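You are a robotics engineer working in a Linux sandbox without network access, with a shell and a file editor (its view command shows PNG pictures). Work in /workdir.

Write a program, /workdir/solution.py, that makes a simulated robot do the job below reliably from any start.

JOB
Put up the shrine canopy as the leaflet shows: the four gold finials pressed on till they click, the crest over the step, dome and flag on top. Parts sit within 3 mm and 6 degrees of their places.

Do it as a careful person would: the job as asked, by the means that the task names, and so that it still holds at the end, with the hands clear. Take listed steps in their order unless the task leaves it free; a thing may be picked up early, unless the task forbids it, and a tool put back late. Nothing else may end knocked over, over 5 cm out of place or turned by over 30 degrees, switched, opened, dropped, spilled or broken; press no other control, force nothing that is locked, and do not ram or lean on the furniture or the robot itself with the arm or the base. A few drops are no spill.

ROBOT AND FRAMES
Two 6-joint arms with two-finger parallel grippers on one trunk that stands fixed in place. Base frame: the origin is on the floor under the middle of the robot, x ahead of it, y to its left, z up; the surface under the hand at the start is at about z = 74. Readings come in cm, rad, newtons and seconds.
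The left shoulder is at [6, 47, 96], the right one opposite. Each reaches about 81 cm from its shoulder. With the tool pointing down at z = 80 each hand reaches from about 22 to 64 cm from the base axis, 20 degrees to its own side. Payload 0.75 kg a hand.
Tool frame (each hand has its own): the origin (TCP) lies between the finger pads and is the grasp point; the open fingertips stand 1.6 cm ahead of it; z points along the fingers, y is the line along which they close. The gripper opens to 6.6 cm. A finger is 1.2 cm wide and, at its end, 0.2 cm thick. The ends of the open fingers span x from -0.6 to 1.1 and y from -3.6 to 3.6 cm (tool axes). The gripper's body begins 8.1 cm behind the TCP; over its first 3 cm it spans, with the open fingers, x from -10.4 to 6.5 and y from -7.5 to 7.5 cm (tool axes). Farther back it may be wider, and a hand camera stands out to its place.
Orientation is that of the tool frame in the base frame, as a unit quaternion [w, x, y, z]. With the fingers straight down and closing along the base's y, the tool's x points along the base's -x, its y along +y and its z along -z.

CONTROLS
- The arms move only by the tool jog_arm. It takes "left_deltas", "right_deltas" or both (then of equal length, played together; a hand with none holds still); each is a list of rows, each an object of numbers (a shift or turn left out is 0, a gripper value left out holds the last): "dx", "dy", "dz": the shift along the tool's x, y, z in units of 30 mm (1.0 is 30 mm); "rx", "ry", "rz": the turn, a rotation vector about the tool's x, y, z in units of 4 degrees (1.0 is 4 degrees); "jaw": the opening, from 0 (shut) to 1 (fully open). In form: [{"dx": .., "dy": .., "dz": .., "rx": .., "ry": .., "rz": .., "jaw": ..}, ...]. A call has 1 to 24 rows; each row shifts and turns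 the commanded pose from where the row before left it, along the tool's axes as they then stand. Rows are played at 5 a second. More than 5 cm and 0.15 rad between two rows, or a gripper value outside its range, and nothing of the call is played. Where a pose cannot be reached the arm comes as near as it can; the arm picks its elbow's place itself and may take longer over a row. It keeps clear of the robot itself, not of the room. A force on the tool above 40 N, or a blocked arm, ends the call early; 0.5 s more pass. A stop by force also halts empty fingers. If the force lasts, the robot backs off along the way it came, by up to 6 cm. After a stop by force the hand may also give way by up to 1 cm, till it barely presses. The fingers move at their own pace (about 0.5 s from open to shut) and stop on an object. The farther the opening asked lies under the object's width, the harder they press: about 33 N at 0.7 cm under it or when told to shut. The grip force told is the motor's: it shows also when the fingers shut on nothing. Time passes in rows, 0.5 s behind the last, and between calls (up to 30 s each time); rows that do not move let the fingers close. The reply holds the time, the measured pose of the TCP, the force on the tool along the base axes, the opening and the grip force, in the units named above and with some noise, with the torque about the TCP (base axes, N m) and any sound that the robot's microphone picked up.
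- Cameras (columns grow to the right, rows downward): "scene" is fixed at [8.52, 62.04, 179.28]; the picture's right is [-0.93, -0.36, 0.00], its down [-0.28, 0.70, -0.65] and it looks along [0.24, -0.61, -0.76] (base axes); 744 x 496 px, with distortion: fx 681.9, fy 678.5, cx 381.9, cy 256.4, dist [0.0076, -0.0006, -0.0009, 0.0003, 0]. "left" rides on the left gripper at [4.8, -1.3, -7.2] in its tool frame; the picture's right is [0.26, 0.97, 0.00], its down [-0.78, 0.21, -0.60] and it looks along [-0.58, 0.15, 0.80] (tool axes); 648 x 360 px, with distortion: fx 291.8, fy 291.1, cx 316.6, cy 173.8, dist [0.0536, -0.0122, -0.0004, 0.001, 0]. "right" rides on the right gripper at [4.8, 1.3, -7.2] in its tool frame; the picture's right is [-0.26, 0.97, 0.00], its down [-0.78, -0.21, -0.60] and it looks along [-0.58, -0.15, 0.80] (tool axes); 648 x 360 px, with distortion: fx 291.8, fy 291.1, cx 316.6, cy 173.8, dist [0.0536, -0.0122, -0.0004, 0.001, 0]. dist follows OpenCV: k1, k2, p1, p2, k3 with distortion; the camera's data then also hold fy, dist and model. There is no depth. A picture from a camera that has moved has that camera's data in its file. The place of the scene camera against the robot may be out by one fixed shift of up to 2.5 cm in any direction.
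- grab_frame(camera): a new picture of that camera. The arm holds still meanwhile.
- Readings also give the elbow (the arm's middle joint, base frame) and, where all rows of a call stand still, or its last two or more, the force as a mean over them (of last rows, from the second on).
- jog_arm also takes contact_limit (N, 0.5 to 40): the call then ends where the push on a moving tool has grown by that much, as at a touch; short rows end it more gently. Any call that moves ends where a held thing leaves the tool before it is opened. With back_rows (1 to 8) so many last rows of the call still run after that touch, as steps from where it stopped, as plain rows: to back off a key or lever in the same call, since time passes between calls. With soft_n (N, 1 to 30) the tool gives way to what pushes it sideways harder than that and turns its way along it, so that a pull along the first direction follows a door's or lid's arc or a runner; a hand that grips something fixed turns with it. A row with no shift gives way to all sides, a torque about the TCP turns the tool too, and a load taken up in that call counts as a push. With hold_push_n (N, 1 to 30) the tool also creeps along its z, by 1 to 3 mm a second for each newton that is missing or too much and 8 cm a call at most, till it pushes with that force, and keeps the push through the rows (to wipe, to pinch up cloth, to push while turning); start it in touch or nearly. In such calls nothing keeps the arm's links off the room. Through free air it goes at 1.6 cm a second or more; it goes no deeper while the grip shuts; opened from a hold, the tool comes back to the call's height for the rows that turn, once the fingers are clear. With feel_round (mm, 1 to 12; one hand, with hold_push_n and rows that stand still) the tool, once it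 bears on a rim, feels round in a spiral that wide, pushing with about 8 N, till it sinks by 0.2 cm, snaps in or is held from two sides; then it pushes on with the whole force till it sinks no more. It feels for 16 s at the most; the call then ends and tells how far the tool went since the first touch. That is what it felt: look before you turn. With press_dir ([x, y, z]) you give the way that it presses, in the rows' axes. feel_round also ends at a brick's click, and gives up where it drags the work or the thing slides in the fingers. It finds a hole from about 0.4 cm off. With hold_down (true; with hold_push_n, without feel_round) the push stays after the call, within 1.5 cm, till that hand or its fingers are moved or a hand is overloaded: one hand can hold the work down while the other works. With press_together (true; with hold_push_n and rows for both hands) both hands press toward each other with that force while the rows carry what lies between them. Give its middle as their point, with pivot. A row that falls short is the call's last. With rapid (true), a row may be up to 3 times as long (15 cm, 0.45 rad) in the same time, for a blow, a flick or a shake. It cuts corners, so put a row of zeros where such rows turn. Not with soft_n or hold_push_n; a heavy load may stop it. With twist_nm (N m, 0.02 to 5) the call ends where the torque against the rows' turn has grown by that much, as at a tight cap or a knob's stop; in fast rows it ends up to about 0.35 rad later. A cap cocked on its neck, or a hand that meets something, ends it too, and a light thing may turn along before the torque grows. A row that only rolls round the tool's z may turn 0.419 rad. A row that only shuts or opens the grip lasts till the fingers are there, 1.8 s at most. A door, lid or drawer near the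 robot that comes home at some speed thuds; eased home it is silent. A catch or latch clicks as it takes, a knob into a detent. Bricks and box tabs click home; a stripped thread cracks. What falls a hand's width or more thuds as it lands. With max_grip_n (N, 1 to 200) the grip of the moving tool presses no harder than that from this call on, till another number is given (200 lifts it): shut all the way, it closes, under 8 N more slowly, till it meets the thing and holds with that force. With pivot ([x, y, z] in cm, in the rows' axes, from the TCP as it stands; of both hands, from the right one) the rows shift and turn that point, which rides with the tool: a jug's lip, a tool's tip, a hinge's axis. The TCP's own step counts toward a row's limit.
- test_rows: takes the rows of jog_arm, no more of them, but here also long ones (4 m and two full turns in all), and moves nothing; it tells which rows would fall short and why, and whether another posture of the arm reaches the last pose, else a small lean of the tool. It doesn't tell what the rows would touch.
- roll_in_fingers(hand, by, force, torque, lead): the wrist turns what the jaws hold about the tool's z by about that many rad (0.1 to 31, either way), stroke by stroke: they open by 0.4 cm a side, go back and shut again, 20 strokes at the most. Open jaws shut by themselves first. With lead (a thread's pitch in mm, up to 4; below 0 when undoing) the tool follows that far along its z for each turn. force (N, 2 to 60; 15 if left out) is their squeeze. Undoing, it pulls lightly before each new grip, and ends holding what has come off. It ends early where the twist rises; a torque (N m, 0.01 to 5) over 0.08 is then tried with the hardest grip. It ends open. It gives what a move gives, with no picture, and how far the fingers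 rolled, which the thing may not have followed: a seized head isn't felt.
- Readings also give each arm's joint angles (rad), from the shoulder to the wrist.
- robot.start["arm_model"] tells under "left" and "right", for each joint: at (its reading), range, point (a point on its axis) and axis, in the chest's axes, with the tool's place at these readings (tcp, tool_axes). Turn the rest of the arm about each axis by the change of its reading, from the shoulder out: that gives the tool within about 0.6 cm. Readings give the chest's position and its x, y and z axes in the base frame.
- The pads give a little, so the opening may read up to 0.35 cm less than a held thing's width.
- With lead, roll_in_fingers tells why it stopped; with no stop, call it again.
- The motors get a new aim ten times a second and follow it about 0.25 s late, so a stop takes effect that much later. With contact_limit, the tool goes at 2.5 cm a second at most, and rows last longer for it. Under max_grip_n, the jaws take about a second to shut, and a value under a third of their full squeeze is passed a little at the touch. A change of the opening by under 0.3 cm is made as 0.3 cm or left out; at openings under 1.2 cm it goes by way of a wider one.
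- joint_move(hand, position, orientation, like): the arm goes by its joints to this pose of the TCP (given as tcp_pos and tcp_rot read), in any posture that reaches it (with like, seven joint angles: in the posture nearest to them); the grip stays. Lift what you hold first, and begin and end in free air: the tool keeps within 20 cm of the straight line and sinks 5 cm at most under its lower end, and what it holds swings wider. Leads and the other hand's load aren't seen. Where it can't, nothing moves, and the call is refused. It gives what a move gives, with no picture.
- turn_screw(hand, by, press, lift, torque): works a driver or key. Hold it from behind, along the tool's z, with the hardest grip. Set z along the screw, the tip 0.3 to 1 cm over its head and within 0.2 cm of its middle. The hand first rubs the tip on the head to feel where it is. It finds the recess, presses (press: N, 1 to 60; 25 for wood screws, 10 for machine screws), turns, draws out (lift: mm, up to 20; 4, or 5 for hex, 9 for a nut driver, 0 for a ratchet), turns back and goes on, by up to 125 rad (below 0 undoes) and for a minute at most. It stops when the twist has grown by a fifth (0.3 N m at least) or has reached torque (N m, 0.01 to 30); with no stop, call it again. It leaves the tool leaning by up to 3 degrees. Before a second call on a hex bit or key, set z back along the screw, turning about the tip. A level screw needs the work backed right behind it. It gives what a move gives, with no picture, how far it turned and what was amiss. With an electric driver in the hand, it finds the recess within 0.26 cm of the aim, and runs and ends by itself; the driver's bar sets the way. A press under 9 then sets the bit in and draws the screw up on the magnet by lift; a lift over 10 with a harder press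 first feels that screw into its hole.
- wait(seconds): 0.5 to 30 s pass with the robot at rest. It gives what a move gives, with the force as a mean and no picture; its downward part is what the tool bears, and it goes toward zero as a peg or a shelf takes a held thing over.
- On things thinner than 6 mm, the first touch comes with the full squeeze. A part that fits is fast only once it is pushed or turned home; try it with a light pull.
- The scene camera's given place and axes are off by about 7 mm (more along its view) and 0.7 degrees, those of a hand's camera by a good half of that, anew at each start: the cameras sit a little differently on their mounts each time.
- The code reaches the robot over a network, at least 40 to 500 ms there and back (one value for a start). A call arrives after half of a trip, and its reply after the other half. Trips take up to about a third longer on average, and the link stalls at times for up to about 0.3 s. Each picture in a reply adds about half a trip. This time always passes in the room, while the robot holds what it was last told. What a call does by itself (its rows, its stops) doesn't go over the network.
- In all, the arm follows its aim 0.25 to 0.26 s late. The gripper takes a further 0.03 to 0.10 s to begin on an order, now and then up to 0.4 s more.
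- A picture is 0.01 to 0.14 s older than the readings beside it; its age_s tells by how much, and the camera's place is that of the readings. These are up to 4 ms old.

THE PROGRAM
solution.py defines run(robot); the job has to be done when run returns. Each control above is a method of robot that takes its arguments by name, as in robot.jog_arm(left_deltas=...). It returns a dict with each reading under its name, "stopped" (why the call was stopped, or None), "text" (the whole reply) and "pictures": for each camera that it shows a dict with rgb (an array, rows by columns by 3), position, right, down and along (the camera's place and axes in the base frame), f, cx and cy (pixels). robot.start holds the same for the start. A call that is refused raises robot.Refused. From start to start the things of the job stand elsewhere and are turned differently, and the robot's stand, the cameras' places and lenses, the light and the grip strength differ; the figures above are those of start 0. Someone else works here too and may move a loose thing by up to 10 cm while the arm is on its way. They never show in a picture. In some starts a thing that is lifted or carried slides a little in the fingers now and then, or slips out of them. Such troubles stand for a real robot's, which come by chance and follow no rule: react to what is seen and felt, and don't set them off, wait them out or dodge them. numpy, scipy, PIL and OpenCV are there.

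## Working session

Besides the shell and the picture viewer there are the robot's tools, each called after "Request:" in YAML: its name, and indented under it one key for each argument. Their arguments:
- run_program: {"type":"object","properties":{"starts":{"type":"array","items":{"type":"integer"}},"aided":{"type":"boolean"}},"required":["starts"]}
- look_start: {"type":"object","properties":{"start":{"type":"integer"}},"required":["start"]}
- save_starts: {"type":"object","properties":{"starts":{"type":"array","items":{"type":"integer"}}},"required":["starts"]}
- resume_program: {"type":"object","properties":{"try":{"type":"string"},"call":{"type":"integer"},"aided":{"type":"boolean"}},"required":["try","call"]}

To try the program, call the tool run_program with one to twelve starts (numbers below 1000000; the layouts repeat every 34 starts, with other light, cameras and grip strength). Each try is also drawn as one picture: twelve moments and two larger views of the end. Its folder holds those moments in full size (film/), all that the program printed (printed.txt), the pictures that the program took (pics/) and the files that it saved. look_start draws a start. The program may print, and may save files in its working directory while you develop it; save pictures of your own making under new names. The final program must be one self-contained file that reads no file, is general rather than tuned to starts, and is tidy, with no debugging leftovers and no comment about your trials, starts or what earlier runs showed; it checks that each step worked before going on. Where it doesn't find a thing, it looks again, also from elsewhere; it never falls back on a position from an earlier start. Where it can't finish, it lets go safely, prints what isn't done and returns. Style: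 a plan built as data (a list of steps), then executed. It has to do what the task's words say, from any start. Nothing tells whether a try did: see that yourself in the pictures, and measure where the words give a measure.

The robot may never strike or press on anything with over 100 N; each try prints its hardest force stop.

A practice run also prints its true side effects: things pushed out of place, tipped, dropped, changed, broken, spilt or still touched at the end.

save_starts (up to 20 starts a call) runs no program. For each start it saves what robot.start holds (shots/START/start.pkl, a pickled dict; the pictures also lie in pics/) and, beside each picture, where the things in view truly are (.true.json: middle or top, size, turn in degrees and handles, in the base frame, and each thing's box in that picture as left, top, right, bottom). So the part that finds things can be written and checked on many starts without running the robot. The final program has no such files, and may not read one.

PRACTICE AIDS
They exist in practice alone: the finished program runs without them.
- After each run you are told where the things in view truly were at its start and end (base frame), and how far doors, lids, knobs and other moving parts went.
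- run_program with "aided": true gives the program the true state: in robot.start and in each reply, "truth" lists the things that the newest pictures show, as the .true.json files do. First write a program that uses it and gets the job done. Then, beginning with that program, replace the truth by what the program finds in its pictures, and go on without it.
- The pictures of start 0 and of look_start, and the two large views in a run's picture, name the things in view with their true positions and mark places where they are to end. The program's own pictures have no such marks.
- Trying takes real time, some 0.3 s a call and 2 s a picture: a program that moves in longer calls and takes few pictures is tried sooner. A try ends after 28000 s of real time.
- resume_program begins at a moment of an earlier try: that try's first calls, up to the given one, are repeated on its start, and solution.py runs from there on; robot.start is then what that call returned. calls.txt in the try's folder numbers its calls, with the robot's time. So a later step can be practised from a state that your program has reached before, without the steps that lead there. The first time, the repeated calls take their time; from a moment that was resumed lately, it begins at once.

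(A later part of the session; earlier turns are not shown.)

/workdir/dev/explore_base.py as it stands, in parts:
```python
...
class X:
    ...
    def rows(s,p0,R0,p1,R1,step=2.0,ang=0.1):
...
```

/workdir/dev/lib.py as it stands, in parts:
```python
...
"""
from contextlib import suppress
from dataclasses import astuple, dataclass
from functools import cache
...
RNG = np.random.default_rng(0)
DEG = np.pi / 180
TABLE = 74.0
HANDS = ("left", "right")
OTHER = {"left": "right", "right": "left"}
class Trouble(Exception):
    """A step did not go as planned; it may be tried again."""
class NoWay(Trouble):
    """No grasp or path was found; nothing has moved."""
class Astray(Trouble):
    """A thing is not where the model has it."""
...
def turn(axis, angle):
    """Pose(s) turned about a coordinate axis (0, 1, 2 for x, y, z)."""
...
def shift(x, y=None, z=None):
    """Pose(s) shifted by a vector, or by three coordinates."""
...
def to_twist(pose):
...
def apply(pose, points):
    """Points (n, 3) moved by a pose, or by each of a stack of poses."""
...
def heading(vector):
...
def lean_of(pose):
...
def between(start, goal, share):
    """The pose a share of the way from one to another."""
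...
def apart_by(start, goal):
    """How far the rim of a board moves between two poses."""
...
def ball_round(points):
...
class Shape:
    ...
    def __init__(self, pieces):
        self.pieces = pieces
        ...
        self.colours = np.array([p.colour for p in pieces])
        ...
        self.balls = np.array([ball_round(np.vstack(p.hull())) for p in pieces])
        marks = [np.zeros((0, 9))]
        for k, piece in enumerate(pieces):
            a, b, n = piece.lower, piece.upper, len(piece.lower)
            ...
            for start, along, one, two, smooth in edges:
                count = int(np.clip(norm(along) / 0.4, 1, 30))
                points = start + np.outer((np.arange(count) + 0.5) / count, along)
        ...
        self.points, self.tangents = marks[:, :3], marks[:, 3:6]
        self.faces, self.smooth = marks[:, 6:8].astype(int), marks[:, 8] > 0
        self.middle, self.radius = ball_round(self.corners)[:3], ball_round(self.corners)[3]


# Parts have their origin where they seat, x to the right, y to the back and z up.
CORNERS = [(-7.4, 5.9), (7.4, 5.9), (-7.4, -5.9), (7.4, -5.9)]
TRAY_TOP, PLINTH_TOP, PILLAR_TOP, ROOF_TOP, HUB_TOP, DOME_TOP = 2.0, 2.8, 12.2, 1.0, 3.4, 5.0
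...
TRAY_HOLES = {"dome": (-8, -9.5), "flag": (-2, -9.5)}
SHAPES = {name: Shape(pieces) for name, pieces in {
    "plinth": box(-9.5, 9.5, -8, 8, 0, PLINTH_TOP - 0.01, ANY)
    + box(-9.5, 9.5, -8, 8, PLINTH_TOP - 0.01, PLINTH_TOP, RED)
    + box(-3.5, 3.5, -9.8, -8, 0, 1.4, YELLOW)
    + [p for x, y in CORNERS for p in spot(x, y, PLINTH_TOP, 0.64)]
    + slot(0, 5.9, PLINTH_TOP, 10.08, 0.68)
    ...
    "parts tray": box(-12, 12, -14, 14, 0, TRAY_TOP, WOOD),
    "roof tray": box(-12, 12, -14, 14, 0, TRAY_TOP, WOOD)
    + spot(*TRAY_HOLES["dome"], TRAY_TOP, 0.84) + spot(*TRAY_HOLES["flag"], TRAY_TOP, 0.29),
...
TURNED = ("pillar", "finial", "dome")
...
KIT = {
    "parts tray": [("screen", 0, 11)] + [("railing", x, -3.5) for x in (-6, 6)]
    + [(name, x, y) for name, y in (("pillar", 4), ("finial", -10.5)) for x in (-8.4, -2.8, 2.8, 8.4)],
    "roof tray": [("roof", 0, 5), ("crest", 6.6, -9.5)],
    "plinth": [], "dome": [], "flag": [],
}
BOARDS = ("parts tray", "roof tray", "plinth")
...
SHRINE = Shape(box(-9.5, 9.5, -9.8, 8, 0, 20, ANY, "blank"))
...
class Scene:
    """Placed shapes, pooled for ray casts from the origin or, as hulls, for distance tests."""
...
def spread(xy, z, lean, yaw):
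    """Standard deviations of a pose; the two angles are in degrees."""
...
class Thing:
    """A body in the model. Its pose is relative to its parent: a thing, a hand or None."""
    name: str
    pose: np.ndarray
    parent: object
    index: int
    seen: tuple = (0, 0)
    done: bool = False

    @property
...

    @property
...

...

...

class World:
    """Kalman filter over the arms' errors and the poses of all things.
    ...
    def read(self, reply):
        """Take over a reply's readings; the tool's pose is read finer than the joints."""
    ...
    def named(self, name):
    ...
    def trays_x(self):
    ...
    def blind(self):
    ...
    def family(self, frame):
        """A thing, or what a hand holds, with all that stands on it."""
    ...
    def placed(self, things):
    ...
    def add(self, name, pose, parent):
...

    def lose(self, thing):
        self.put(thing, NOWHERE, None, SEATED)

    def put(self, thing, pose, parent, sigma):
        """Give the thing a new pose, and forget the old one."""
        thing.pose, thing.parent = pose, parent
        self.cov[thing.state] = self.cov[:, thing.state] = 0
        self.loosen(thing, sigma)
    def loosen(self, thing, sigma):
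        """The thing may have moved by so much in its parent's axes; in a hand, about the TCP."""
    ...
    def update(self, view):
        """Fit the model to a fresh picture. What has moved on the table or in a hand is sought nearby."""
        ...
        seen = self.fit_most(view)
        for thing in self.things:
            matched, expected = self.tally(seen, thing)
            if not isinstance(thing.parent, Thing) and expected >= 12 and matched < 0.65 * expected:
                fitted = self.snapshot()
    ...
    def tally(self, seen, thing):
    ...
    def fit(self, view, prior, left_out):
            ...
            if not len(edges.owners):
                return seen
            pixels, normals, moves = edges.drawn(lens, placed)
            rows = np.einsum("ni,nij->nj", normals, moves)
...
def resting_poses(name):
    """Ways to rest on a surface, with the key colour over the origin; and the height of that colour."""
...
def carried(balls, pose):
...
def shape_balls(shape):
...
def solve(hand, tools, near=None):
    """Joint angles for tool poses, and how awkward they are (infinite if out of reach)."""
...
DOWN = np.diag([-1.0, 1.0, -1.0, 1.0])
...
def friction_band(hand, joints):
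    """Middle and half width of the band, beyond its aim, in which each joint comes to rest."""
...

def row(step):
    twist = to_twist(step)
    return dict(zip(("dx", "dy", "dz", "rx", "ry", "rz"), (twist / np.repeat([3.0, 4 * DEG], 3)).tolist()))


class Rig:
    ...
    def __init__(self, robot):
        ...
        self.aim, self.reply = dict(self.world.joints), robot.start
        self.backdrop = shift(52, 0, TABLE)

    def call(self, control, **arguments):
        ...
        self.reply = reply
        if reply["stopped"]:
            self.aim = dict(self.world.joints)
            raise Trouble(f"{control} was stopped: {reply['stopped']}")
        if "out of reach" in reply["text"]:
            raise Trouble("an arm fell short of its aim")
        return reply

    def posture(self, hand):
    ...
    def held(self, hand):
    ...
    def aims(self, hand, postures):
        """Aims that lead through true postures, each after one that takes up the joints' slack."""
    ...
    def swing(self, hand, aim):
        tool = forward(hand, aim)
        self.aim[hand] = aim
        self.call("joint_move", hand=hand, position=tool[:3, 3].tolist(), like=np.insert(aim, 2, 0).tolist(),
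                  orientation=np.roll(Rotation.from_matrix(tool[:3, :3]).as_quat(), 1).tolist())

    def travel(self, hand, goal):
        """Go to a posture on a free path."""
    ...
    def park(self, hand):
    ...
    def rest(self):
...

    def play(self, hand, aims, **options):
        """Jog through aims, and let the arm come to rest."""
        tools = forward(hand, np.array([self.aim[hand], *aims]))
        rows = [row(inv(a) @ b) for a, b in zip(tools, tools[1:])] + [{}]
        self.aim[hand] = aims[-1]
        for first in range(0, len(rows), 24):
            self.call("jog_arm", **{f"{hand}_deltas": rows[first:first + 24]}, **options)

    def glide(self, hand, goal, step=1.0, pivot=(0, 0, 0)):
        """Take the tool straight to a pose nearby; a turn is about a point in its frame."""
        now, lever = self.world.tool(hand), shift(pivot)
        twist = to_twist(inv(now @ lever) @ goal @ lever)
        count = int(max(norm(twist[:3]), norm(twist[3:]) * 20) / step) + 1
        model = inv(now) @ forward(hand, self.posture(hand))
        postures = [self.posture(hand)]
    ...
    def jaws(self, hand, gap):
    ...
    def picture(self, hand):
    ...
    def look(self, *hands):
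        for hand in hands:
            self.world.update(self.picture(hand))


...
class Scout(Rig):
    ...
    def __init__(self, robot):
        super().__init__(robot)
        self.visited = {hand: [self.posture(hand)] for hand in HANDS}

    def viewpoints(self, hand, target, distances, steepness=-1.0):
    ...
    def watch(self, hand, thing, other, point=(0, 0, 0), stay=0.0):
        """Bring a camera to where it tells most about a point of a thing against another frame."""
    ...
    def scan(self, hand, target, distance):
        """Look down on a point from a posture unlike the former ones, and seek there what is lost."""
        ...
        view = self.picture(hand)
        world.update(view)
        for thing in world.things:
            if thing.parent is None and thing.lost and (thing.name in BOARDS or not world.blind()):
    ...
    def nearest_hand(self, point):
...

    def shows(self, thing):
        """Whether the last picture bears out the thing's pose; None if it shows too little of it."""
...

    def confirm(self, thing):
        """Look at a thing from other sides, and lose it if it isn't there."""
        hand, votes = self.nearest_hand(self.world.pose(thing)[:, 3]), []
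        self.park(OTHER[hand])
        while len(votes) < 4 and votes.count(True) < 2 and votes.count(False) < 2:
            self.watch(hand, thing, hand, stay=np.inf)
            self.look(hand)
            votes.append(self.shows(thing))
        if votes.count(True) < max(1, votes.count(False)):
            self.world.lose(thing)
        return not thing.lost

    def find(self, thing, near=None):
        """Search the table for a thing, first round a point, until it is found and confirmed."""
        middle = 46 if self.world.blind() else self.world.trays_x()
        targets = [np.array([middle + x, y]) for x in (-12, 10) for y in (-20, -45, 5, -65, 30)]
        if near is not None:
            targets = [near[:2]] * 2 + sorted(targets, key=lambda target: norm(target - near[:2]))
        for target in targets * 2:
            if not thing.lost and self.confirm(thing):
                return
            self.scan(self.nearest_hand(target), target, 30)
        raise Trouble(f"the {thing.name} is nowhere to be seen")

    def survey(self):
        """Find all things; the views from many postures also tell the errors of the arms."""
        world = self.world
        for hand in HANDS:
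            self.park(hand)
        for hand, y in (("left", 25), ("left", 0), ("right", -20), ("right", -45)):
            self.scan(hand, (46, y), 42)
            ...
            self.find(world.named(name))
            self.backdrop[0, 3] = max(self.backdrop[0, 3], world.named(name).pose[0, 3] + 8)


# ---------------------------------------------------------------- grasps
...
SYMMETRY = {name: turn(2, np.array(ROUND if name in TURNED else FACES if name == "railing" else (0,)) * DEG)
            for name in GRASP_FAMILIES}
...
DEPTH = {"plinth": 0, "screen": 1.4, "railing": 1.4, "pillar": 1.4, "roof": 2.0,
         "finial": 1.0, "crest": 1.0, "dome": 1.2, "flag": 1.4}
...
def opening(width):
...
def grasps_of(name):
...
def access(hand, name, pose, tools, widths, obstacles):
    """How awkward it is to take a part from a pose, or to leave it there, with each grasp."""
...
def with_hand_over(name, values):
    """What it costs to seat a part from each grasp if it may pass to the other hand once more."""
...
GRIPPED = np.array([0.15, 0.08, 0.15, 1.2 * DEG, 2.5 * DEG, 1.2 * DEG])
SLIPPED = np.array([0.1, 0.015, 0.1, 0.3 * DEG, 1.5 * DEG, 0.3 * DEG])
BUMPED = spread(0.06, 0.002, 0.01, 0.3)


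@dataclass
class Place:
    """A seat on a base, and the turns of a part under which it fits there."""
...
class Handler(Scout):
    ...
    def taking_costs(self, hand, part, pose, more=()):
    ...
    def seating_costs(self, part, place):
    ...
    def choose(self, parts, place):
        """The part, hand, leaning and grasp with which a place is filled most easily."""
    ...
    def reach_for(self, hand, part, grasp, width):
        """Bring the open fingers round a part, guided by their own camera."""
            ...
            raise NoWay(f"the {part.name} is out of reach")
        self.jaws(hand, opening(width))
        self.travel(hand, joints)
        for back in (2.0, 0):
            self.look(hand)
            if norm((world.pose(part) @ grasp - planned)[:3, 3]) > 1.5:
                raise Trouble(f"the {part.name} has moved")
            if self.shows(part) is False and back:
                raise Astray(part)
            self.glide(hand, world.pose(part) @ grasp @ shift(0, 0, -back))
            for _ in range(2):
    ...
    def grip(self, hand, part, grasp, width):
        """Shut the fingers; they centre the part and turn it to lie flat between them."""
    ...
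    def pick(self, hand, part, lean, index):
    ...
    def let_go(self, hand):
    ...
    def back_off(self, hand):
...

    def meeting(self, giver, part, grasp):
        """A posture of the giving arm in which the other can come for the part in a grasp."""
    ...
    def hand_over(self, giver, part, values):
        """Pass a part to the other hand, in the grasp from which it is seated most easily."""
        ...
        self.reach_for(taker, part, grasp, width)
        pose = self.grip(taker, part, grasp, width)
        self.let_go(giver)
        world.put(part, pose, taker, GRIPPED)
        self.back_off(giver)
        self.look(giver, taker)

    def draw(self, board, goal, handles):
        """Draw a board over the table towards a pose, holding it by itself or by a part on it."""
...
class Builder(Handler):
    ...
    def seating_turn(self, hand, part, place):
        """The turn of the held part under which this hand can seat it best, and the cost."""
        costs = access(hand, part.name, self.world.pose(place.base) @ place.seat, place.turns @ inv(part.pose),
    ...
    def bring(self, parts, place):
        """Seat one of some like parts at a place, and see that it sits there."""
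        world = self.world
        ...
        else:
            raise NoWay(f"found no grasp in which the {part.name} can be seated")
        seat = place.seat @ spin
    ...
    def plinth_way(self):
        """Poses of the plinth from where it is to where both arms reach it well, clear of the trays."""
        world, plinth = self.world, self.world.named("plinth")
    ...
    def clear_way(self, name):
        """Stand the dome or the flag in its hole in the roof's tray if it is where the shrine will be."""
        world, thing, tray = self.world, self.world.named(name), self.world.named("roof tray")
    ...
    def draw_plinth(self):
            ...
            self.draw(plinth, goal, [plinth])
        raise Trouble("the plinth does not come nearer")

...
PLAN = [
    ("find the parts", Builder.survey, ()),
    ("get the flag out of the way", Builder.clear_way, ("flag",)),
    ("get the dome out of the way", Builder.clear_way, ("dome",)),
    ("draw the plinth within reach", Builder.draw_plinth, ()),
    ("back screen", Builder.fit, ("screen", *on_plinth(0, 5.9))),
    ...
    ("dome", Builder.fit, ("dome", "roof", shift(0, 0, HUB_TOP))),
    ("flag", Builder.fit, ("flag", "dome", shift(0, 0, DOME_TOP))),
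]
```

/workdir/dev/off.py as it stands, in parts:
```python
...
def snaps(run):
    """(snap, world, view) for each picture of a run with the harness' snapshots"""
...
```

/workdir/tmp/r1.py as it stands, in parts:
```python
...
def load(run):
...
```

View /workdir/tmp/m1.png

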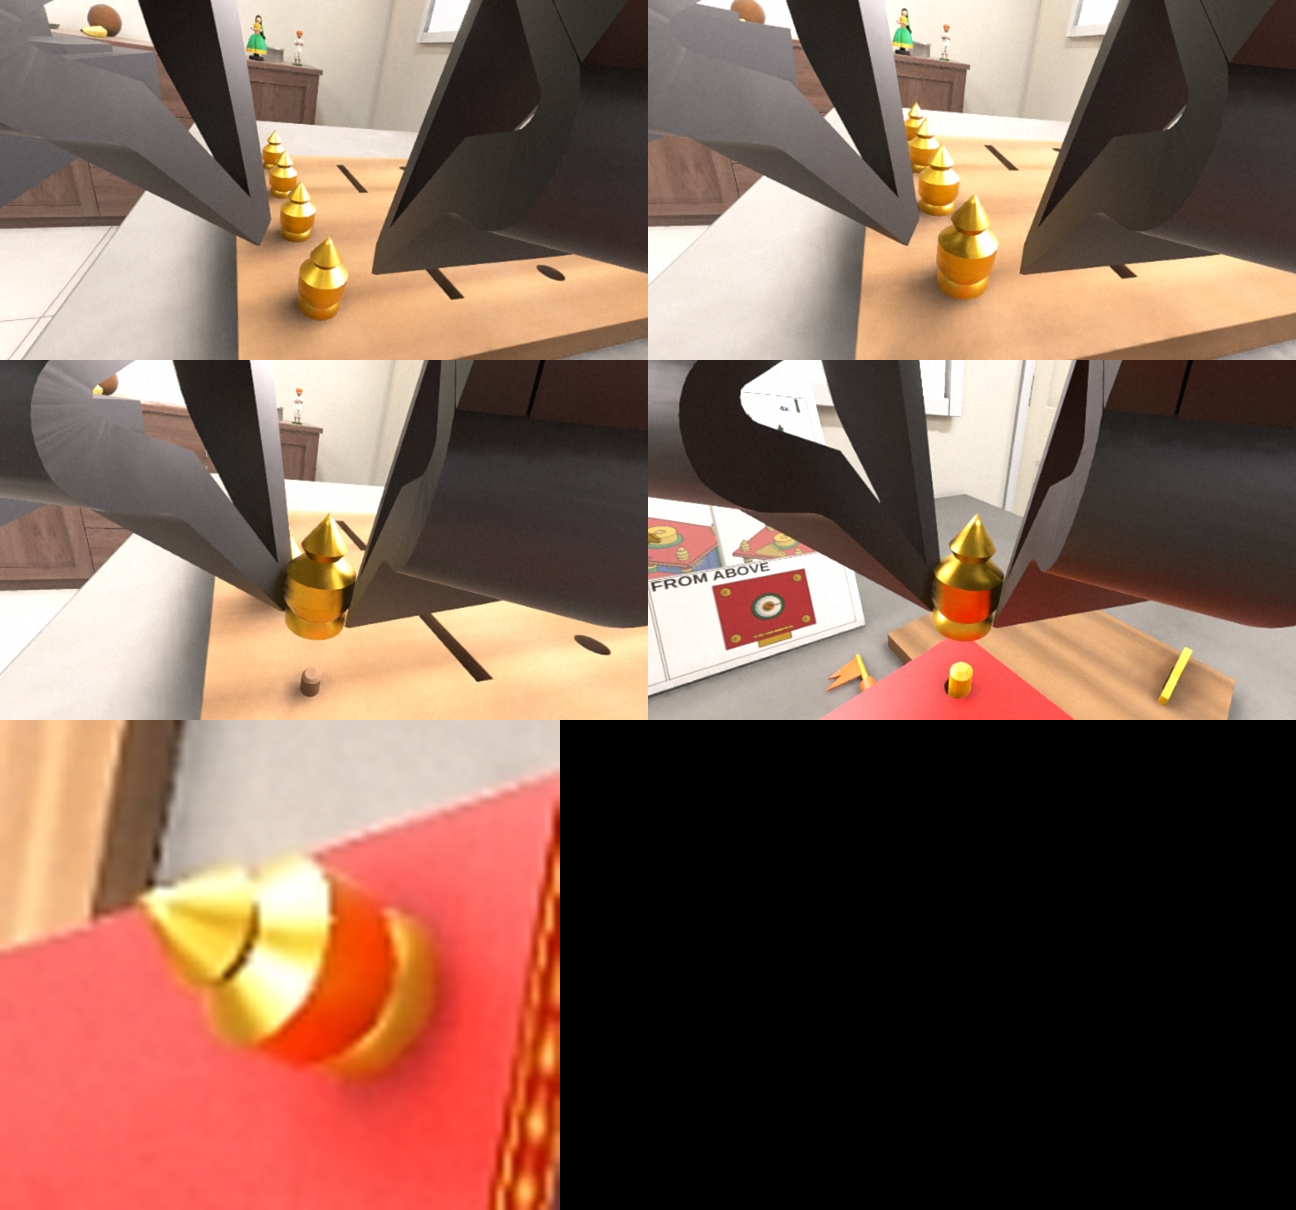

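```bash
cd /workdir; python3 - <<'E'
def sub(p,*pairs):
    s=open(p).read()
    for a,b in pairs:
        assert s.count(a)==1,(p,a,s.count(a))
        s=s.replace(a,b)
    open(p,'w').write(s)
sub('src/20_shapes.py',
('''        marks = [np.zeros((0, 9))]
''','''        self.middle, self.radius = ball_round(self.corners)[:3], ball_round(self.corners)[3]
        marks, spacing = [np.zeros((0, 9))], min(0.4, self.radius / 14)
'''),
('norm(along) / 0.4, 1, 30','norm(along) / spacing, 1, 30'),
('''marks[:, 8] > 0
        self.middle, self.radius = ball_round(self.corners)[:3], ball_round(self.corners)[3]
''','''marks[:, 8] > 0
'''))
sub('src/40_world.py',
('''    seen: tuple = (0, 0)
    done: bool = False
''','''    seat: np.ndarray = None
    last_seen: np.ndarray = None
'''),
('''relative to its parent: a thing, a hand or None."""''','''relative to its parent: a thing, a hand or None.

    A part that is known to sit in its place in the shrine has that place as its seat.
    """'''),
('''    def lose(self, thing):
''','''    def lose(self, thing):
        thing.last_seen = self.pose(thing)[:2, 3]
'''),
('''        thing.pose, thing.parent = pose, parent
''','''        thing.pose, thing.parent, thing.seat = pose, parent, None
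'''),
('''        for thing in self.things:
            thing.seen = seen.get(thing, (0, 0))
''','''        return seen
'''))
sub('src/60_rig.py',
('''        self.backdrop = shift(52, 0, TABLE)
''','''        self.backdrop, self.sights = shift(52, 0, TABLE), []
'''),
('''        if reply["stopped"]:
            self.aim = dict(self.world.joints)
            raise Trouble(f"{control} was stopped: {reply['stopped']}")
        if "out of reach" in reply["text"]:
            raise Trouble("an arm fell short of its aim")
        return reply
''','''        if reply["stopped"] or "out of reach" in reply["text"]:
            self.aim = dict(self.world.joints)
            raise Trouble(reply["stopped"] or "an arm fell short of its aim")
'''),
('''        rows = [row(inv(a) @ b) for a, b in zip(tools, tools[1:])] + [{}]
''','''        rows = [row for a, b in zip(tools, tools[1:]) for row in rows_between(a, b)] + [{}]
'''),
('''def row(step):
    twist = to_twist(step)
    return dict(zip(("dx", "dy", "dz", "rx", "ry", "rz"), (twist / np.repeat([3.0, 4 * DEG], 3)).tolist()))
''','''def rows_between(start, goal):
    """Rows for jog_arm, none of them longer than one of its units."""
    units = np.repeat([3.0, 4 * DEG], 3)
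    count = int(norm(to_twist(inv(start) @ goal) / units)) + 1
    poses = [between(start, goal, k / count) for k in range(count + 1)]
    return [dict(zip(("dx", "dy", "dz", "rx", "ry", "rz"), (to_twist(inv(a) @ b) / units).tolist()))
            for a, b in zip(poses, poses[1:])]
'''),
('''        self.aim[hand] = aim
        self.call("joint_move", hand=hand, position=tool[:3, 3].tolist(), like=np.insert(aim, 2, 0).tolist(),
                  orientation=np.roll(Rotation.from_matrix(tool[:3, :3]).as_quat(), 1).tolist())
''','''        self.call("joint_move", hand=hand, position=tool[:3, 3].tolist(), like=np.insert(aim, 2, 0).tolist(),
                  orientation=np.roll(Rotation.from_matrix(tool[:3, :3]).as_quat(), 1).tolist())
        self.aim[hand] = aim
'''),
('''    def play(self, hand, aims, **options):''','''    def play(self, hand, aims):'''),
('''        self.aim[hand] = aims[-1]
        for first in range(0, len(rows), 24):
            self.call("jog_arm", **{f"{hand}_deltas": rows[first:first + 24]}, **options)
''','''        for first in range(0, len(rows), 24):
            self.call("jog_arm", **{f"{hand}_deltas": rows[first:first + 24]})
        self.aim[hand] = aims[-1]

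    def relax(self, hand):
        """Take all push off the tool, and leave it where it is."""
        joints = self.world.joints[hand]
        self.play(hand, [joints - friction_band(hand, joints)[0]])
'''),
('''        for hand in hands:
            self.world.update(self.picture(hand))
''','''        self.sights = [self.world.update(self.picture(hand)) for hand in hands]

    def shows(self, thing):
        """Whether the last look bears out the thing's pose; None if it doesn't tell."""
        matched, expected = np.sum([self.world.tally(seen, thing) for seen in self.sights], 0)
        if expected < 14 or 0.3 <= matched / expected <= 0.45:
            return None
        return bool(matched > 0.45 * expected)

    def insist(self, *things):
        for thing in things:
            if self.shows(thing) is False:
                raise Astray(thing)
'''))
s=open('src/65_scout.py').read()
a=s.index('    def shows(self'); b=s.index('    def survey(self')
s=s[:a]+'''    def confirm(self, thing):
        """Look at a thing from other sides; tell whether it is where the model has it."""
        hand, votes = self.nearest_hand(self.world.pose(thing)[:, 3]), []
        self.park(OTHER[hand])
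        while len(votes) < 4 and votes.count(True) < 2 and votes.count(False) < 2:
            self.watch(hand, thing, hand, stay=np.inf)
            self.look(hand)
            votes.append(self.shows(thing))
        log('   confirm', thing.name, votes)
        return votes.count(True) >= max(1, votes.count(False))

    def find(self, thing):
        """Make sure of a thing; if need be search the table for it, first where it was last."""
        world, misses = self.world, 0
        while thing.lost or not self.confirm(thing):
            if not thing.lost:
                near = thing.last_seen
                world.lose(thing)
                thing.last_seen = near if misses else thing.last_seen
            middle = 46 if world.blind() else world.trays_x()
            targets = [np.array([middle + x, y]) for x in (-12, 10) for y in (-20, -45, 5, -65, 30)]
            if thing.last_seen is not None:
                targets = [thing.last_seen] * 3 + sorted(targets, key=lambda target: norm(target - thing.last_seen))
            if misses >= 2 * len(targets):
                raise Trouble(f"the {thing.name} is nowhere to be seen")
            target, misses = targets[misses % len(targets)], misses + 1
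            self.scan(self.nearest_hand(target), target, 30)

'''+s[b:]
s=s.replace('''        world.update(view)
''','''        self.sights = [world.update(view)]
''').replace('''        """Find all things; the views from many postures also tell the errors of the arms."""
        world = self.world
''','''        """Find all things; the views from many postures also tell the errors of the arms."""
        world = self.world
        if self.surveyed:
            return
''').replace('''        self.visited = {hand: [self.posture(hand)] for hand in HANDS}
''','''        self.visited, self.surveyed = {hand: [self.posture(hand)] for hand in HANDS}, False
''').replace('''pose[0, 3] + 8)
''','''pose[0, 3] + 8)
        self.surveyed = True
''')
open('src/65_scout.py','w').write(s)
sub('src/80_handling.py',
('''            if self.shows(part) is False and back:
                raise Astray(part)
''','''            if back:
                self.insist(part)
'''),
('''            self.jaws(hand, opening(width))
            self.back_off(hand)
            raise Astray(part)
''','''            self.jaws(hand, opening(width))
            raise Astray(part)
'''),
('''        pose = self.grip(taker, part, grasp, width)
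        self.let_go(giver)
        world.put(part, pose, taker, GRIPPED)
''','''        world.put(part, self.grip(taker, part, grasp, width), taker, GRIPPED)
        self.let_go(giver)
'''),
('''    def meeting(self''','''    def get_clear(self, hand):
        """Take a hand out of a tight spot: straight up with a part, backwards without."""
        part, gap = self.held(hand), self.world.gap[hand]
        if not part and gap > EMPTY and self.reply[f"{hand}_finger_force"] > 4:
            self.jaws(hand, opening(gap))
        if self.room(hand).at(self.posture(hand)) < 1.0:
            with suppress(Trouble):
                if part:
                    self.glide(hand, shift(0, 0, DEPTH[part.name] + 2) @ self.world.tool(hand), step=0.6)
                else:
                    self.back_off(hand)

    def set_down(self, hand):
        """Lay the part that a hand holds on a free spot of the table."""
        world, part = self.world, self.held(hand)
        rests = np.concatenate([turn(2, RNG.uniform(0, 7, 800)) @ poses[0] for poses, _ in resting_poses(part.name)])
        poses = shift(RNG.uniform((-12, -60, 0), (8, 60, 0), (len(rests), 3)) + (world.trays_x(), 0, TABLE + 0.3)) @ rests
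        obstacles = self.obstacles(world.family(part))
        poses = poses[Scene(obstacles, hulls=True).room(carried(shape_balls(part.shape), poses)) > 2.5]
        tools = poses @ inv(part.pose)
        costs = access(hand, part.name, np.eye(4), tools, np.full(len(tools), self.width[hand] + 0.1), obstacles)
        if not np.isfinite(costs).any():
            raise NoWay(f"there is no spot to lay the {part.name} on")
        self.park(OTHER[hand])
        self.travel(hand, solve(hand, shift(0, 0, 3) @ tools[costs.argmin()], solve(hand, tools[costs.argmin()])[0])[0])
        self.glide(hand, tools[costs.argmin()])
        self.let_go(hand)
        world.put(part, world.pose(part), None, spread(0.7, 0.3, 8, 8))
        self.back_off(hand)

    def meeting(self'''),
('''BUMPED = spread(0.06, 0.002, 0.01, 0.3)
''','''BUMPED = spread(0.06, 0.002, 0.01, 0.3)
EMPTY = 0.15
'''))
s=open('src/80_handling.py').read()
a=s.index('    def draw(self')
s=s[:a]+'''    def handle_for(self, board, goal, handles):
        """The handle, hand and grasp to draw a board with, and how far towards a pose they take it."""
        world = self.world
        for share in (1, 0.6, 0.3):
            end, takes = between(board.pose, goal, share), []
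            for handle, hand in product(handles, HANDS):
                grasps, there = grasps_of(handle.name), end @ inv(board.pose) @ world.pose(handle)
                costs = self.taking_costs(hand, handle, world.pose(handle)) + access(
                    hand, handle.name, there, grasps.tools, grasps.widths, self.obstacles(world.family(board)))
                takes.append((costs.min(), handle, hand, costs.argmin(), end))
            cost, *best = min(takes, key=lambda take: take[0])
            if cost < 9:
                return best
        raise NoWay(f"the {board.name} cannot be drawn")

    def draw(self, board, goal, handles):
        """Draw a board over the table towards a pose, holding it by itself or by a part on it."""
        world = self.world
        handle, hand, index, end = self.handle_for(board, goal, handles)
        grasp, width = grasps_of(handle.name).tools[index], grasps_of(handle.name).widths[index]
        self.park(OTHER[hand])
        self.watch(OTHER[hand], board, None)
        self.reach_for(hand, handle, grasp, width)
        self.grip(hand, handle, grasp, width)
        hold, height = inv(board.pose) @ world.tool(hand), world.tool(hand)[2, 3]
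        try:
            for _ in range(int(apart_by(board.pose, end) / 2.5) + 2):
                left = apart_by(board.pose, end)
                if left < 0.8:
                    break
                pose = between(board.pose, end, min(1 + 0.4 / left, 3.5 / left))
                tool = pose @ hold
                tool[2, 3] = height + 0.1
                self.glide(hand, tool, step=0.6)
                board.pose = pose
                world.loosen(board, spread(0.4, 0.05, 0.5, 3))
                self.look(hand, OTHER[hand])
                log('   drawn', to_twist(inv(pose) @ board.pose) * (1, 1, 1, 57, 57, 57), to_twist(inv(board.pose @ hold) @ world.tool(hand)) * (1, 1, 1, 57, 57, 57), world.gap[hand], seen(self, board))
                self.insist(board)
                if world.gap[hand] < self.width[hand] - 0.5:
                    raise Trouble(f"the {board.name} slipped from the fingers")
            self.relax(hand)
            self.jaws(hand, opening(width))
        finally:
            level = shift(*board.pose[:2, 3], TABLE) @ turn(2, heading(board.pose[:, 0]))
            world.put(board, level, None, spread(0.3, 0.03, 0.1, 1.5))
        self.back_off(hand)
        self.look(hand, OTHER[hand])


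'''
open('src/80_handling.py','w').write(s)
E
cat > src/85_seating.py <<'E'
# ---------------------------------------------------------------- seating a part

# Half the length of a plate's tab, and the tilt at which its first corner goes in.
TABS = {"screen": (5.0, 5 * DEG), "railing": (3.2, 7 * DEG), "crest": (2.0, 9 * DEG)}


class Seating:
    """Brings a held part's tip into its hole, under both cameras, and lowers it."""

    def __init__(self, rig, hand, part, base, seat):
        self.rig, self.world, self.hand, self.part, self.base, self.seat = rig, rig.world, hand, part, base, seat
        self.depth = DEPTH[part.name]
        side = 1 if inv(part.pose)[0, 3] > 0 else -1
        half, self.tilt = side * np.array(TABS.get(part.name, (0, 0)))
        self.tip, self.mouth = np.array([half, 0, -self.depth]), seat @ shift(half, 0, 0)
        self.feet = [(x, y, -self.depth) for x, y in (CORNERS if part.name == "roof" else ((half, 0), (-half, 0)))]
        self.outward = np.sign(half)

    def tool_for(self, place, tilt):
        """The tool's pose with the tip at a place against the mouth of the hole."""
        tip = self.world.pose(self.base) @ self.mouth @ shift(place) @ turn(1, tilt)
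        return tip @ shift(-self.tip) @ inv(self.part.pose)

    def now(self, points):
        return apply(inv(self.world.pose(self.base) @ self.mouth) @ self.world.pose(self.part), points)

    def tip_now(self):
        return self.now([self.tip])[0]

    def still_to_go(self):
        return self.now(self.feet)[:, 2].max() + self.depth

    def glide(self, place, tilt, step=1.0):
        self.rig.glide(self.hand, self.tool_for(place, tilt), step, apply(self.part.pose, [self.tip])[0])

    def nudge(self, step):
        self.rig.nudge(self.hand, (self.world.pose(self.base) @ self.seat)[:3, :3] @ step)

    def measure(self, touched=True):
        if touched:
            self.world.loosen(self.part, SLIPPED)
            self.world.loosen(self.base.root, BUMPED)
        self.rig.look(self.hand, OTHER[self.hand])
        log('   tip', self.tip_now(), 'rot', np.degrees(to_twist(inv(self.world.pose(self.base) @ self.seat) @ self.world.pose(self.part))[3:]), self.rig.reply[self.hand + '_contact_force'], seen(self.rig, self.part), seen(self.rig, self.base))
        self.rig.insist(self.base, self.part)
        return self.tip_now()

    def approach(self):
        rig, hand = self.rig, self.hand
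        joints, cost = solve(hand, self.tool_for((0, 0, -self.depth), 0))
        joints, apart = solve(hand, self.tool_for((0, 0, 2.4), self.tilt), joints)
        if np.isinf(cost + apart):
            raise NoWay(f"the place of the {self.part.name} is out of reach")
        rig.park(OTHER[hand])
        rig.travel(hand, joints)
        self.world.loosen(self.part, SLIPPED)
        rig.look(hand)
        rig.watch(OTHER[hand], self.part, self.base, self.tip)
        self.measure(False)
        if np.isinf(rig.seating_turn(hand, self.part, Place(self.base, self.seat, np.eye(4)[None]))[1]):
            raise Trouble(f"the {self.part.name} has shifted in the fingers")

    def enter(self):
        """Lower the tip over the hole, steering as it goes; tell whether it went in."""
        over, across = np.array([-0.35 * self.outward, 0, 0]), (0.3 if self.outward else 1, 1, 0)
        inside = -0.12 if self.part.name == "finial" else -0.3
        self.glide(over + (0, 0, 1.1), self.tilt)
        self.measure(False)
        for height in (0.65, 0.45, 0.35):
            miss = over - self.tip_now()
            if norm(miss * across) > 0.06 or miss[2] < -0.9:
                self.nudge(np.minimum(miss + (0, 0, height), (9, 9, 0)))
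        for attempt in range(3):
            self.nudge(over - self.tip_now() - (0, 0, 0.5))
            tip = self.measure()
            if tip[2] < inside:
                return True
            if norm((tip - over) * across) > 0.16 and tip[2] < 0.15 or attempt and tip[2] < 0.15:
                return False
        return False

    def level(self):
        """Slide a tab's corner to the end of its slot, then lower the other corner."""
        for _ in range(3):
            tip = self.tip_now()
            if tip[0] * self.outward > -0.05:
                break
            self.nudge((0.1 * self.outward - tip[0], 0, 0))
            self.measure()
        self.glide((0.12 * self.outward, 0, max(-0.6, self.tip_now()[2])), 0, 0.25)
        self.measure()

    def lower(self):
        self.glide((0, 0, -self.depth - 0.05), 0, 0.4)
        for _ in range(4):
            tip = self.measure()
            if tip[2] + self.depth < 0.12:
                break
            self.nudge(-tip - (0, 0, self.depth + 0.2))
        if self.still_to_go() > 0.6:
            raise Trouble(f"the {self.part.name} sticks")

    def press(self):
        """Press straight down, harder step by step, until the finial clicks."""
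        rig = self.rig
        with suppress(Trouble):
            for _ in range(20):
                self.nudge(self.tip_now() * (-1, -1, 0) - (0, 0, 0.45))
                force = rig.reply[f"{self.hand}_contact_force"]
                log('      press', tail(rig.reply), self.tip_now(), force, true_finial(rig, self.part))
                if force[2] > 25 or norm(force) > 33 or self.still_to_go() < -0.5:
                    break
            rig.rest()
            log('      rest', tail(rig.reply), true_finial(rig, self.part))
        rig.relax(self.hand)

    def run(self):
        self.approach()
        for _ in range(6):
            if self.enter():
                if self.outward:
                    self.level()
                return self.press() if self.part.name == "finial" else self.lower()
            self.rig.glide(self.hand, shift(0, 0, 2.2) @ self.world.tool(self.hand))
        raise Trouble(f"the {self.part.name} does not go in")


E
cat > src/90_job.py <<'E'
# ---------------------------------------------------------------- the job

class Builder(Handler):
    """The steps of the job. A step that is done already does nothing, so the plan can be begun anew."""

    def recover(self, trouble):
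        """Get the hands clear, and bring the model back in line with the table."""
        world = self.world
        for hand in HANDS:
            if self.held(hand) and world.gap[hand] < EMPTY:
                world.lose(self.held(hand))
        for hand in sorted(HANDS, key=lambda hand: bool(self.held(hand))):
            self.get_clear(hand)
        doubted = trouble.thing if isinstance(trouble, Astray) else None
        for hand in HANDS:
            part = self.held(hand)
            if part and (isinstance(trouble, NoWay) or part is doubted and not self.confirm(part)):
                self.set_down(hand)
                doubted = part
        if doubted and not doubted.lost and doubted.parent not in HANDS:
            for thing in dict.fromkeys((doubted.root, doubted)):
                self.find(thing)
        for thing in world.things:
            if self.surveyed and thing.lost and thing.parent is None:
                self.find(thing)

    def seating_turn(self, hand, part, place):
        """The turn of the held part under which this hand can seat it best, and the cost."""
        costs = access(hand, part.name, self.world.pose(place.base) @ place.seat, place.turns @ inv(part.pose),
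                       np.full(len(place.turns), self.width[hand] + 0.1), self.obstacles([part]))
        return place.turns[costs.argmin()], costs.min()

    def fetch(self, parts, place):
        """Take one of some like parts, in a grasp in which it can be seated; returns it and its turn."""
        part = next((part for part in parts if part.parent in HANDS), None)
        if part is None:
            for hand in filter(self.held, HANDS):
                self.set_down(hand)
            strays = [part for part in parts if part.parent is place.base] or [part for part in parts if not part.parent]
            part, hand, lean, index = self.choose(strays or parts, place)
            log(part.name, hand, index, np.degrees(lean_of(grasps_of(part.name).tools[index] @ DOWN)).round(), grasps_of(part.name).tools[index][:3, 3])
            self.pick(hand, part, lean, index)
        for _ in range(4):
            spin, cost = self.seating_turn(part.parent, part, place)
            if cost < 12:
                return part, spin
            self.hand_over(part.parent, part, with_hand_over(part.name, self.seating_costs(part, place)))
        raise NoWay(f"found no grasp in which the {part.name} can be seated")

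    def sits(self, part, seat):
        off = inv(seat) @ part.pose
        return norm(off[:3, 3]) < 0.28 and (lean_of(off) if part.name in TURNED else norm(to_twist(off)[3:])) < 5 * DEG

    def bring(self, parts, place):
        """Seat one of some like parts at a place, and see that it sits there."""
        part, spin = self.fetch(parts, place)
        hand, seat = part.parent, place.seat @ spin
        Seating(self, hand, part, place.base, seat).run()
        self.world.put(part, seat, place.base, spread(0.1, 0.3, 2, 4 if part.name == "flag" else 1))
        self.let_go(hand)
        self.back_off(hand)
        self.look(hand, OTHER[hand])
        log('   seated', to_twist(inv(seat) @ part.pose) * (1, 1, 1, 57, 57, 57), seen(self, part), true_finial(self, part))
        if not self.shows(part):
            self.find(part)
        if part.parent is not place.base or not self.sits(part, seat):
            raise Trouble(f"the {part.name} does not sit in its place")
        return part

    def fit(self, name, base, seat):
        parts = [thing for thing in self.world.things if thing.name == name]
        if not any(part.seat is seat for part in parts):
            place = Place(self.world.named(base), seat, SYMMETRY[name])
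            self.bring([part for part in parts if part.seat is None], place).seat = seat

    def plinth_way(self):
        """Poses of the plinth from where it is to where both arms reach it well, clear of the trays."""
        world, plinth = self.world, self.world.named("plinth")
        trays = Scene(world.placed(world.named(name) for name in BOARDS[:2]))
        goals = shift(max(33.0, world.trays_x() - 11), np.arange(-45, 20), TABLE) @ turn(2, -90 * DEG)
        ways = np.array([[between(plinth.pose, goal, share) for share in np.linspace(0, 1, 8)] for goal in goals])
        room = trays.room(carried(shape_balls(plinth.shape), ways))
        tight = np.maximum(0, np.minimum(0.5, room[:, 0]) - room.min(1)) + np.maximum(0, 1.5 - room[:, -1])
        return ways[(np.abs(goals[:, 1, 3]) + 20 * tight).argmin()]

    def clear_way(self, name):
        """Stand the dome or the flag in its hole in the roof's tray if it is where the shrine will be."""
        world, thing, tray = self.world, self.world.named(name), self.world.named("roof tray")
        if self.drawn or thing.parent is tray:
            return
        if thing.parent is None:
            way = self.plinth_way()
            swept = Scene([(SHAPES["plinth"], pose) for pose in way])
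            cost = min(self.taking_costs(hand, thing, thing.pose, [(SHRINE, way[-1])]).min() for hand in HANDS)
            if swept.room(carried(shape_balls(thing.shape), thing.pose)) > 2.5 and cost < 4:
                return
        turns = SYMMETRY[name] if name in TURNED else turn(2, np.arange(0, 360, 30) * DEG)
        self.bring([thing], Place(tray, shift(*TRAY_HOLES[name], TRAY_TOP), turns))

    def draw_plinth(self):
        plinth = self.world.named("plinth")
        goal = self.plinth_way()[-1]
        for _ in range(5):
            if apart_by(plinth.pose, goal) < (4.5 if self.drawn else 1.8):
                self.drawn = True
                return
            for hand in filter(self.held, HANDS):
                self.set_down(hand)
            self.draw(plinth, goal, [t for t in self.world.family(plinth) if t.name in ("plinth", "railing", "screen")])
        raise Trouble("the plinth does not come nearer")

    def inspect(self):
        """Look the shrine over from both sides, with the hands clear of it."""
        shrine = self.world.family(self.world.named("plinth"))
        for hand in HANDS:
            for name in ("flag", "plinth"):
                self.park(OTHER[hand])
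                self.watch(hand, self.world.named(name), hand, stay=np.inf)
                self.look(hand)
                self.insist(*shrine)
        for part in shrine[1:]:
            log('   final', part.name, to_twist(inv(part.seat) @ part.pose) * (1, 1, 1, 57, 57, 57))
        for hand in HANDS:
            self.park(hand)

    def give_up(self):
        for hand in HANDS:
            with suppress(Trouble):
                self.get_clear(hand)
                if self.held(hand):
                    self.set_down(hand)
                self.park(hand)


E
python3 - <<'E'
p='/workdir/src/95_plan.py'; s=open(p).read()
s=s.replace('''DOME_TOP))),
]
''','''DOME_TOP))),
    ("look the shrine over", Builder.inspect, ()),
]
ATTEMPTS = 6


def run(robot):
    builder, failures, trouble, at = Builder(robot), Counter(), None, 0
    while failures[at] < ATTEMPTS:
        try:
            if trouble:
                builder.recover(trouble)
            for at, (_, action, arguments) in enumerate(PLAN):
                log_step(builder, at)
                action(builder, *arguments)
            print("The shrine canopy is up.")
            return
        except Trouble as new:
            print(f"{PLAN[at][0]}: {new}")
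            log_trouble(builder)
            failures[at] += 1
            trouble = new
    builder.give_up()
    print("Not done:", ", ".join(title for title, _, _ in PLAN[at:]))
''')
open(p,'w').write(s)
p='/workdir/src/00_head.py'; s=open(p).read()
s=s.replace('from contextlib import suppress\nfrom dataclasses import astuple, dataclass','from collections import Counter\nfrom contextlib import suppress\nfrom dataclasses import dataclass')
open(p,'w').write(s)
p='/workdir/src/90_job.py'; s=open(p).read()
s=s.replace('''begun anew."""

''','''begun anew."""

    drawn = False

''')
open(p,'w').write(s)
E
cat > dev/spy.py <<'E'


# ---- development harness (never part of the final program)
import pickle, time, os, traceback, sys
np.set_printoptions(precision=2, suppress=True, linewidth=200)
LOGF=[None]; SPY=[None]; STEPS=set()
def log(*a):
    if LOGF[0]: print('%4d'%(len(SPY[0].log)-1),*a,file=LOGF[0],flush=True)
class Spy:
    def __init__(s, robot):
        s.r = robot; s.start = robot.start; s.Refused = robot.Refused; s.log = [('start', {}, robot.start)]; s.last = robot.start; s.snaps=[]; s.truth=robot.start.get('truth')
    def __getattr__(s, name):
        def call(**k):
            try: rep = getattr(s.r, name)(**k)
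            except s.Refused as e:
                s.log.append((name, k, {'refused': str(e)})); log('REFUSED', name, e); raise
            slim = dict(rep); slim['pictures'] = {c: {a: b for a, b in p.items() if a != 'rgb'} for c, p in rep.get('pictures', {}).items()}
            s.log.append((name, k, slim)); s.truth=rep.get('truth')
            if 'clock' in rep:
                s.last = rep
                if tail(rep): log('TEXT', name, tail(rep)[:260])
            return rep
        return call
def tail(rep): return ' | '.join(l for l in rep['text'].split('\n') if not l.startswith(('left_', 'right_', 'chest', 'clock')) and 'joints allow' not in l and not l.startswith('stops so far') and ' mean' not in l[:40])
def seen(R,t): return ' '.join('%d/%d'%tuple(R.world.tally(s,t)) for s in R.sights)
def true_finial(R,part):
    p=R.world.pose(part)[:3,3]; T=SPY[0] and SPY[0].truth
    return [(t['centre'],t['tilt']) for t in T or [] if part.name in t['name'] and norm(np.array(t['centre'][:2])-p[:2])<3]
def log_step(R,at):
    if at not in STEPS and SPY[0]:
        STEPS.add(at); W=R.world
        log('==',PLAN[at][0],'t',SPY[0].last.get('clock'),'cpu %.0f'%time.process_time())
        if at==1: log([(n,W.named(n).pose[:3,3],round(np.degrees(heading(W.named(n).pose[:,0])))) for n in KIT])
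        if LOGF[0]: dump(R,'state_%d.pkl'%at)
def log_trouble(R):
    tb=traceback.extract_tb(sys.exc_info()[2]); log('!! TROUBLE',sys.exc_info()[1],'|',' '.join(f.name for f in tb[1:]))
    if LOGF[0]: dump(R,'trouble_%d.pkl'%(len(SPY[0].log)-1))
def dump(R,path):
    W=R.world; ix=lambda p:W.things.index(p) if isinstance(p,Thing) else p
    pickle.dump(dict(joints=W.joints,gap=W.gap,errors=W.errors,measured_at=W.measured_at,cov=W.cov.astype(np.float32),things=[(t.pose,ix(t.parent),t.seat) for t in W.things],
        rig={k:v for k,v in R.__dict__.items() if k in('aim','backdrop','visited','width','drawn','surveyed')}),open(path,'wb'))
def undump(R,path):
    d=pickle.load(open(path,'rb')); W=R.world
    for k in('joints','gap','errors','measured_at'): setattr(W,k,d[k])
    W.cov=d['cov'].astype(float)
    seats=[a[2] for _,_,a in PLAN if len(a)==3]
    for t,(p,par,seat) in zip(W.things,d['things']): t.pose,t.parent,t.seat=p,W.things[par] if isinstance(par,int) else par,None if seat is None else min(seats,key=lambda s:norm(s-seat))
    R.__dict__.update(d['rig'])
_update=World.update
def _recorded(W,view):
    out=_update(W,view); r=SPY[0]
    if r: r.snaps.append(dict(call=len(r.log)-1,hand=view.hand,joints=dict(W.joints),gap=dict(W.gap),errors={h:e.copy() for h,e in W.errors.items()},measured_at=dict(W.measured_at),things=[(t.name,W.pose(t),out.get(t,(0,0))) for t in W.things]))
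    return out
World.update=_recorded
_run=run
def run(robot):
    r=SPY[0]=Spy(robot); LOGF[0]=open('log.txt','w')
    try: _run(r)
    except Exception: traceback.print_exc(); log(traceback.format_exc())
    finally:
        log('END t',r.last.get('clock'),'cpu %.0f'%time.process_time()); pickle.dump(r.log,open('log.pkl','wb')); pickle.dump(r.snaps,open('snaps.pkl','wb'))
E
cat > dev/build.sh <<'E'
#!/bin/bash
# build.sh [extra files]: src + harness -> dev/lib.py and (with extras) solution.py
cd /workdir; cat src/*.py dev/spy.py > dev/lib.py
cat src/*.py dev/spy.py "$@" > solution.py
E
dev/build.sh; cat dev/plan_view.py | head -50; cat tmp/a3.py | head -30
```

```text
import sys; sys.path.insert(0,'/workdir/dev')
from off import *
from lay import layout
def truth(s): return [t for v in layout(s).values() for t in v]
def world(s):
    start=pickle.load(open(f'/workdir/shots/{s}/start.pkl','rb')); W=World(start); add_truth(W,truth(s)); return W
def draw(W,title='',sc=2.6):
    im=np.full((int(85*sc),int(150*sc),3),235,np.uint8)
    px=lambda p:np.c_[(65-p[:,1])*sc,(85-p[:,0])*sc].astype(np.int32)
    col={RED:(40,40,220),WOOD:(110,160,200),YELLOW:(0,200,230),GREEN:(40,140,40),BLUE:(200,60,30),WHITE:(255,255,255),ORANGE:(0,120,255),DARK:(0,0,0),ANY:(120,120,120)}
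    for h in HANDS:
        c=tuple(int(v) for v in px(SHOULDER[h][None])[0])
        for r in(58,72): cv2.circle(im,c,int(r*sc),(190,190,190),1)
    for t in W.things:
        T=W.pose(t)
        for p in t.shape.pieces: cv2.fillConvexPoly(im,cv2.convexHull(px(apply(T,np.vstack([p.lower,p.upper])))),col[p.colour] if t.name not in('dome','leaflet') else (160,0,160))
    cv2.putText(im,title,(3,16),0,.6,(0,0,0),2); cv2.rectangle(im,(0,0),im.shape[1::-1],(0,0,0)); return im
if __name__=='__main__':
    sheet([draw(world(s),str(s)) for s in range(34)],5)
import sys; sys.path.insert(0,'/workdir/dev')
from off import *
import json
for s in range(34):
    st=pickle.load(open(f'shots/{s}/start.pkl','rb')); pic=st['pictures']['scene']; T=json.load(open(glob.glob(f'shots/{s}/pics/*scene.true.json')[0])); T=T if isinstance(T,list) else T['things']
    t={}
    for x in T: t.setdefault(x['name'],x)
    W=World(st); add_truth(W,T); P=W.things[0].pose; A,B=[q.pose for q in W.things if q.name=='tray']
    lens=Lens(pic,np.eye(4)); v=View('left',lens,pic['rgb']); m=(COLOUR_TABLE[RED][v.codes]>.5).astype(np.uint8)
    m=cv2.morphologyEx(m,cv2.MORPH_CLOSE,np.ones((3,3)))
    n,lab,stats,cen=cv2.connectedComponentsWithStats(m); cam=camera_pose(pic); d=lens.rays(cen)@cam[:3,:3].T; p=cam[:3,3]+d*((78.8-cam[2,3])/d[:,2:])
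    c=[k for k in range(1,n) if p[k,0]>P[0,3]+14 and p[k,0]<P[0,3]+34 and abs(p[k,1]-P[1,3]+12)<18]; k=max(c,key=lambda k:stats[k,4]) if c else 0
    f=t.get('saffron flag',{}); d=t.get('dome',{})
    print('%2d plinth %5.1f %5.1f %4d trays %5.1f %5.1f %4d | %5.1f %5.1f %4d leaflet foot %5.1f %5.1f (%d) | flag %s t%s y%s | dome %s t%s'%(s,*P[:2,3],np.degrees(heading(P[:2,0])),*A[:2,3],np.degrees(heading(A[:2,0])),*B[:2,3],np.degrees(heading(B[:2,0])),p[k,0]-2.5-P[0,3],p[k,1]-P[1,3],stats[k,4],f.get('centre'),f.get('tilt'),f.get('yaw'),d.get('centre'),d.get('tilt')))
```

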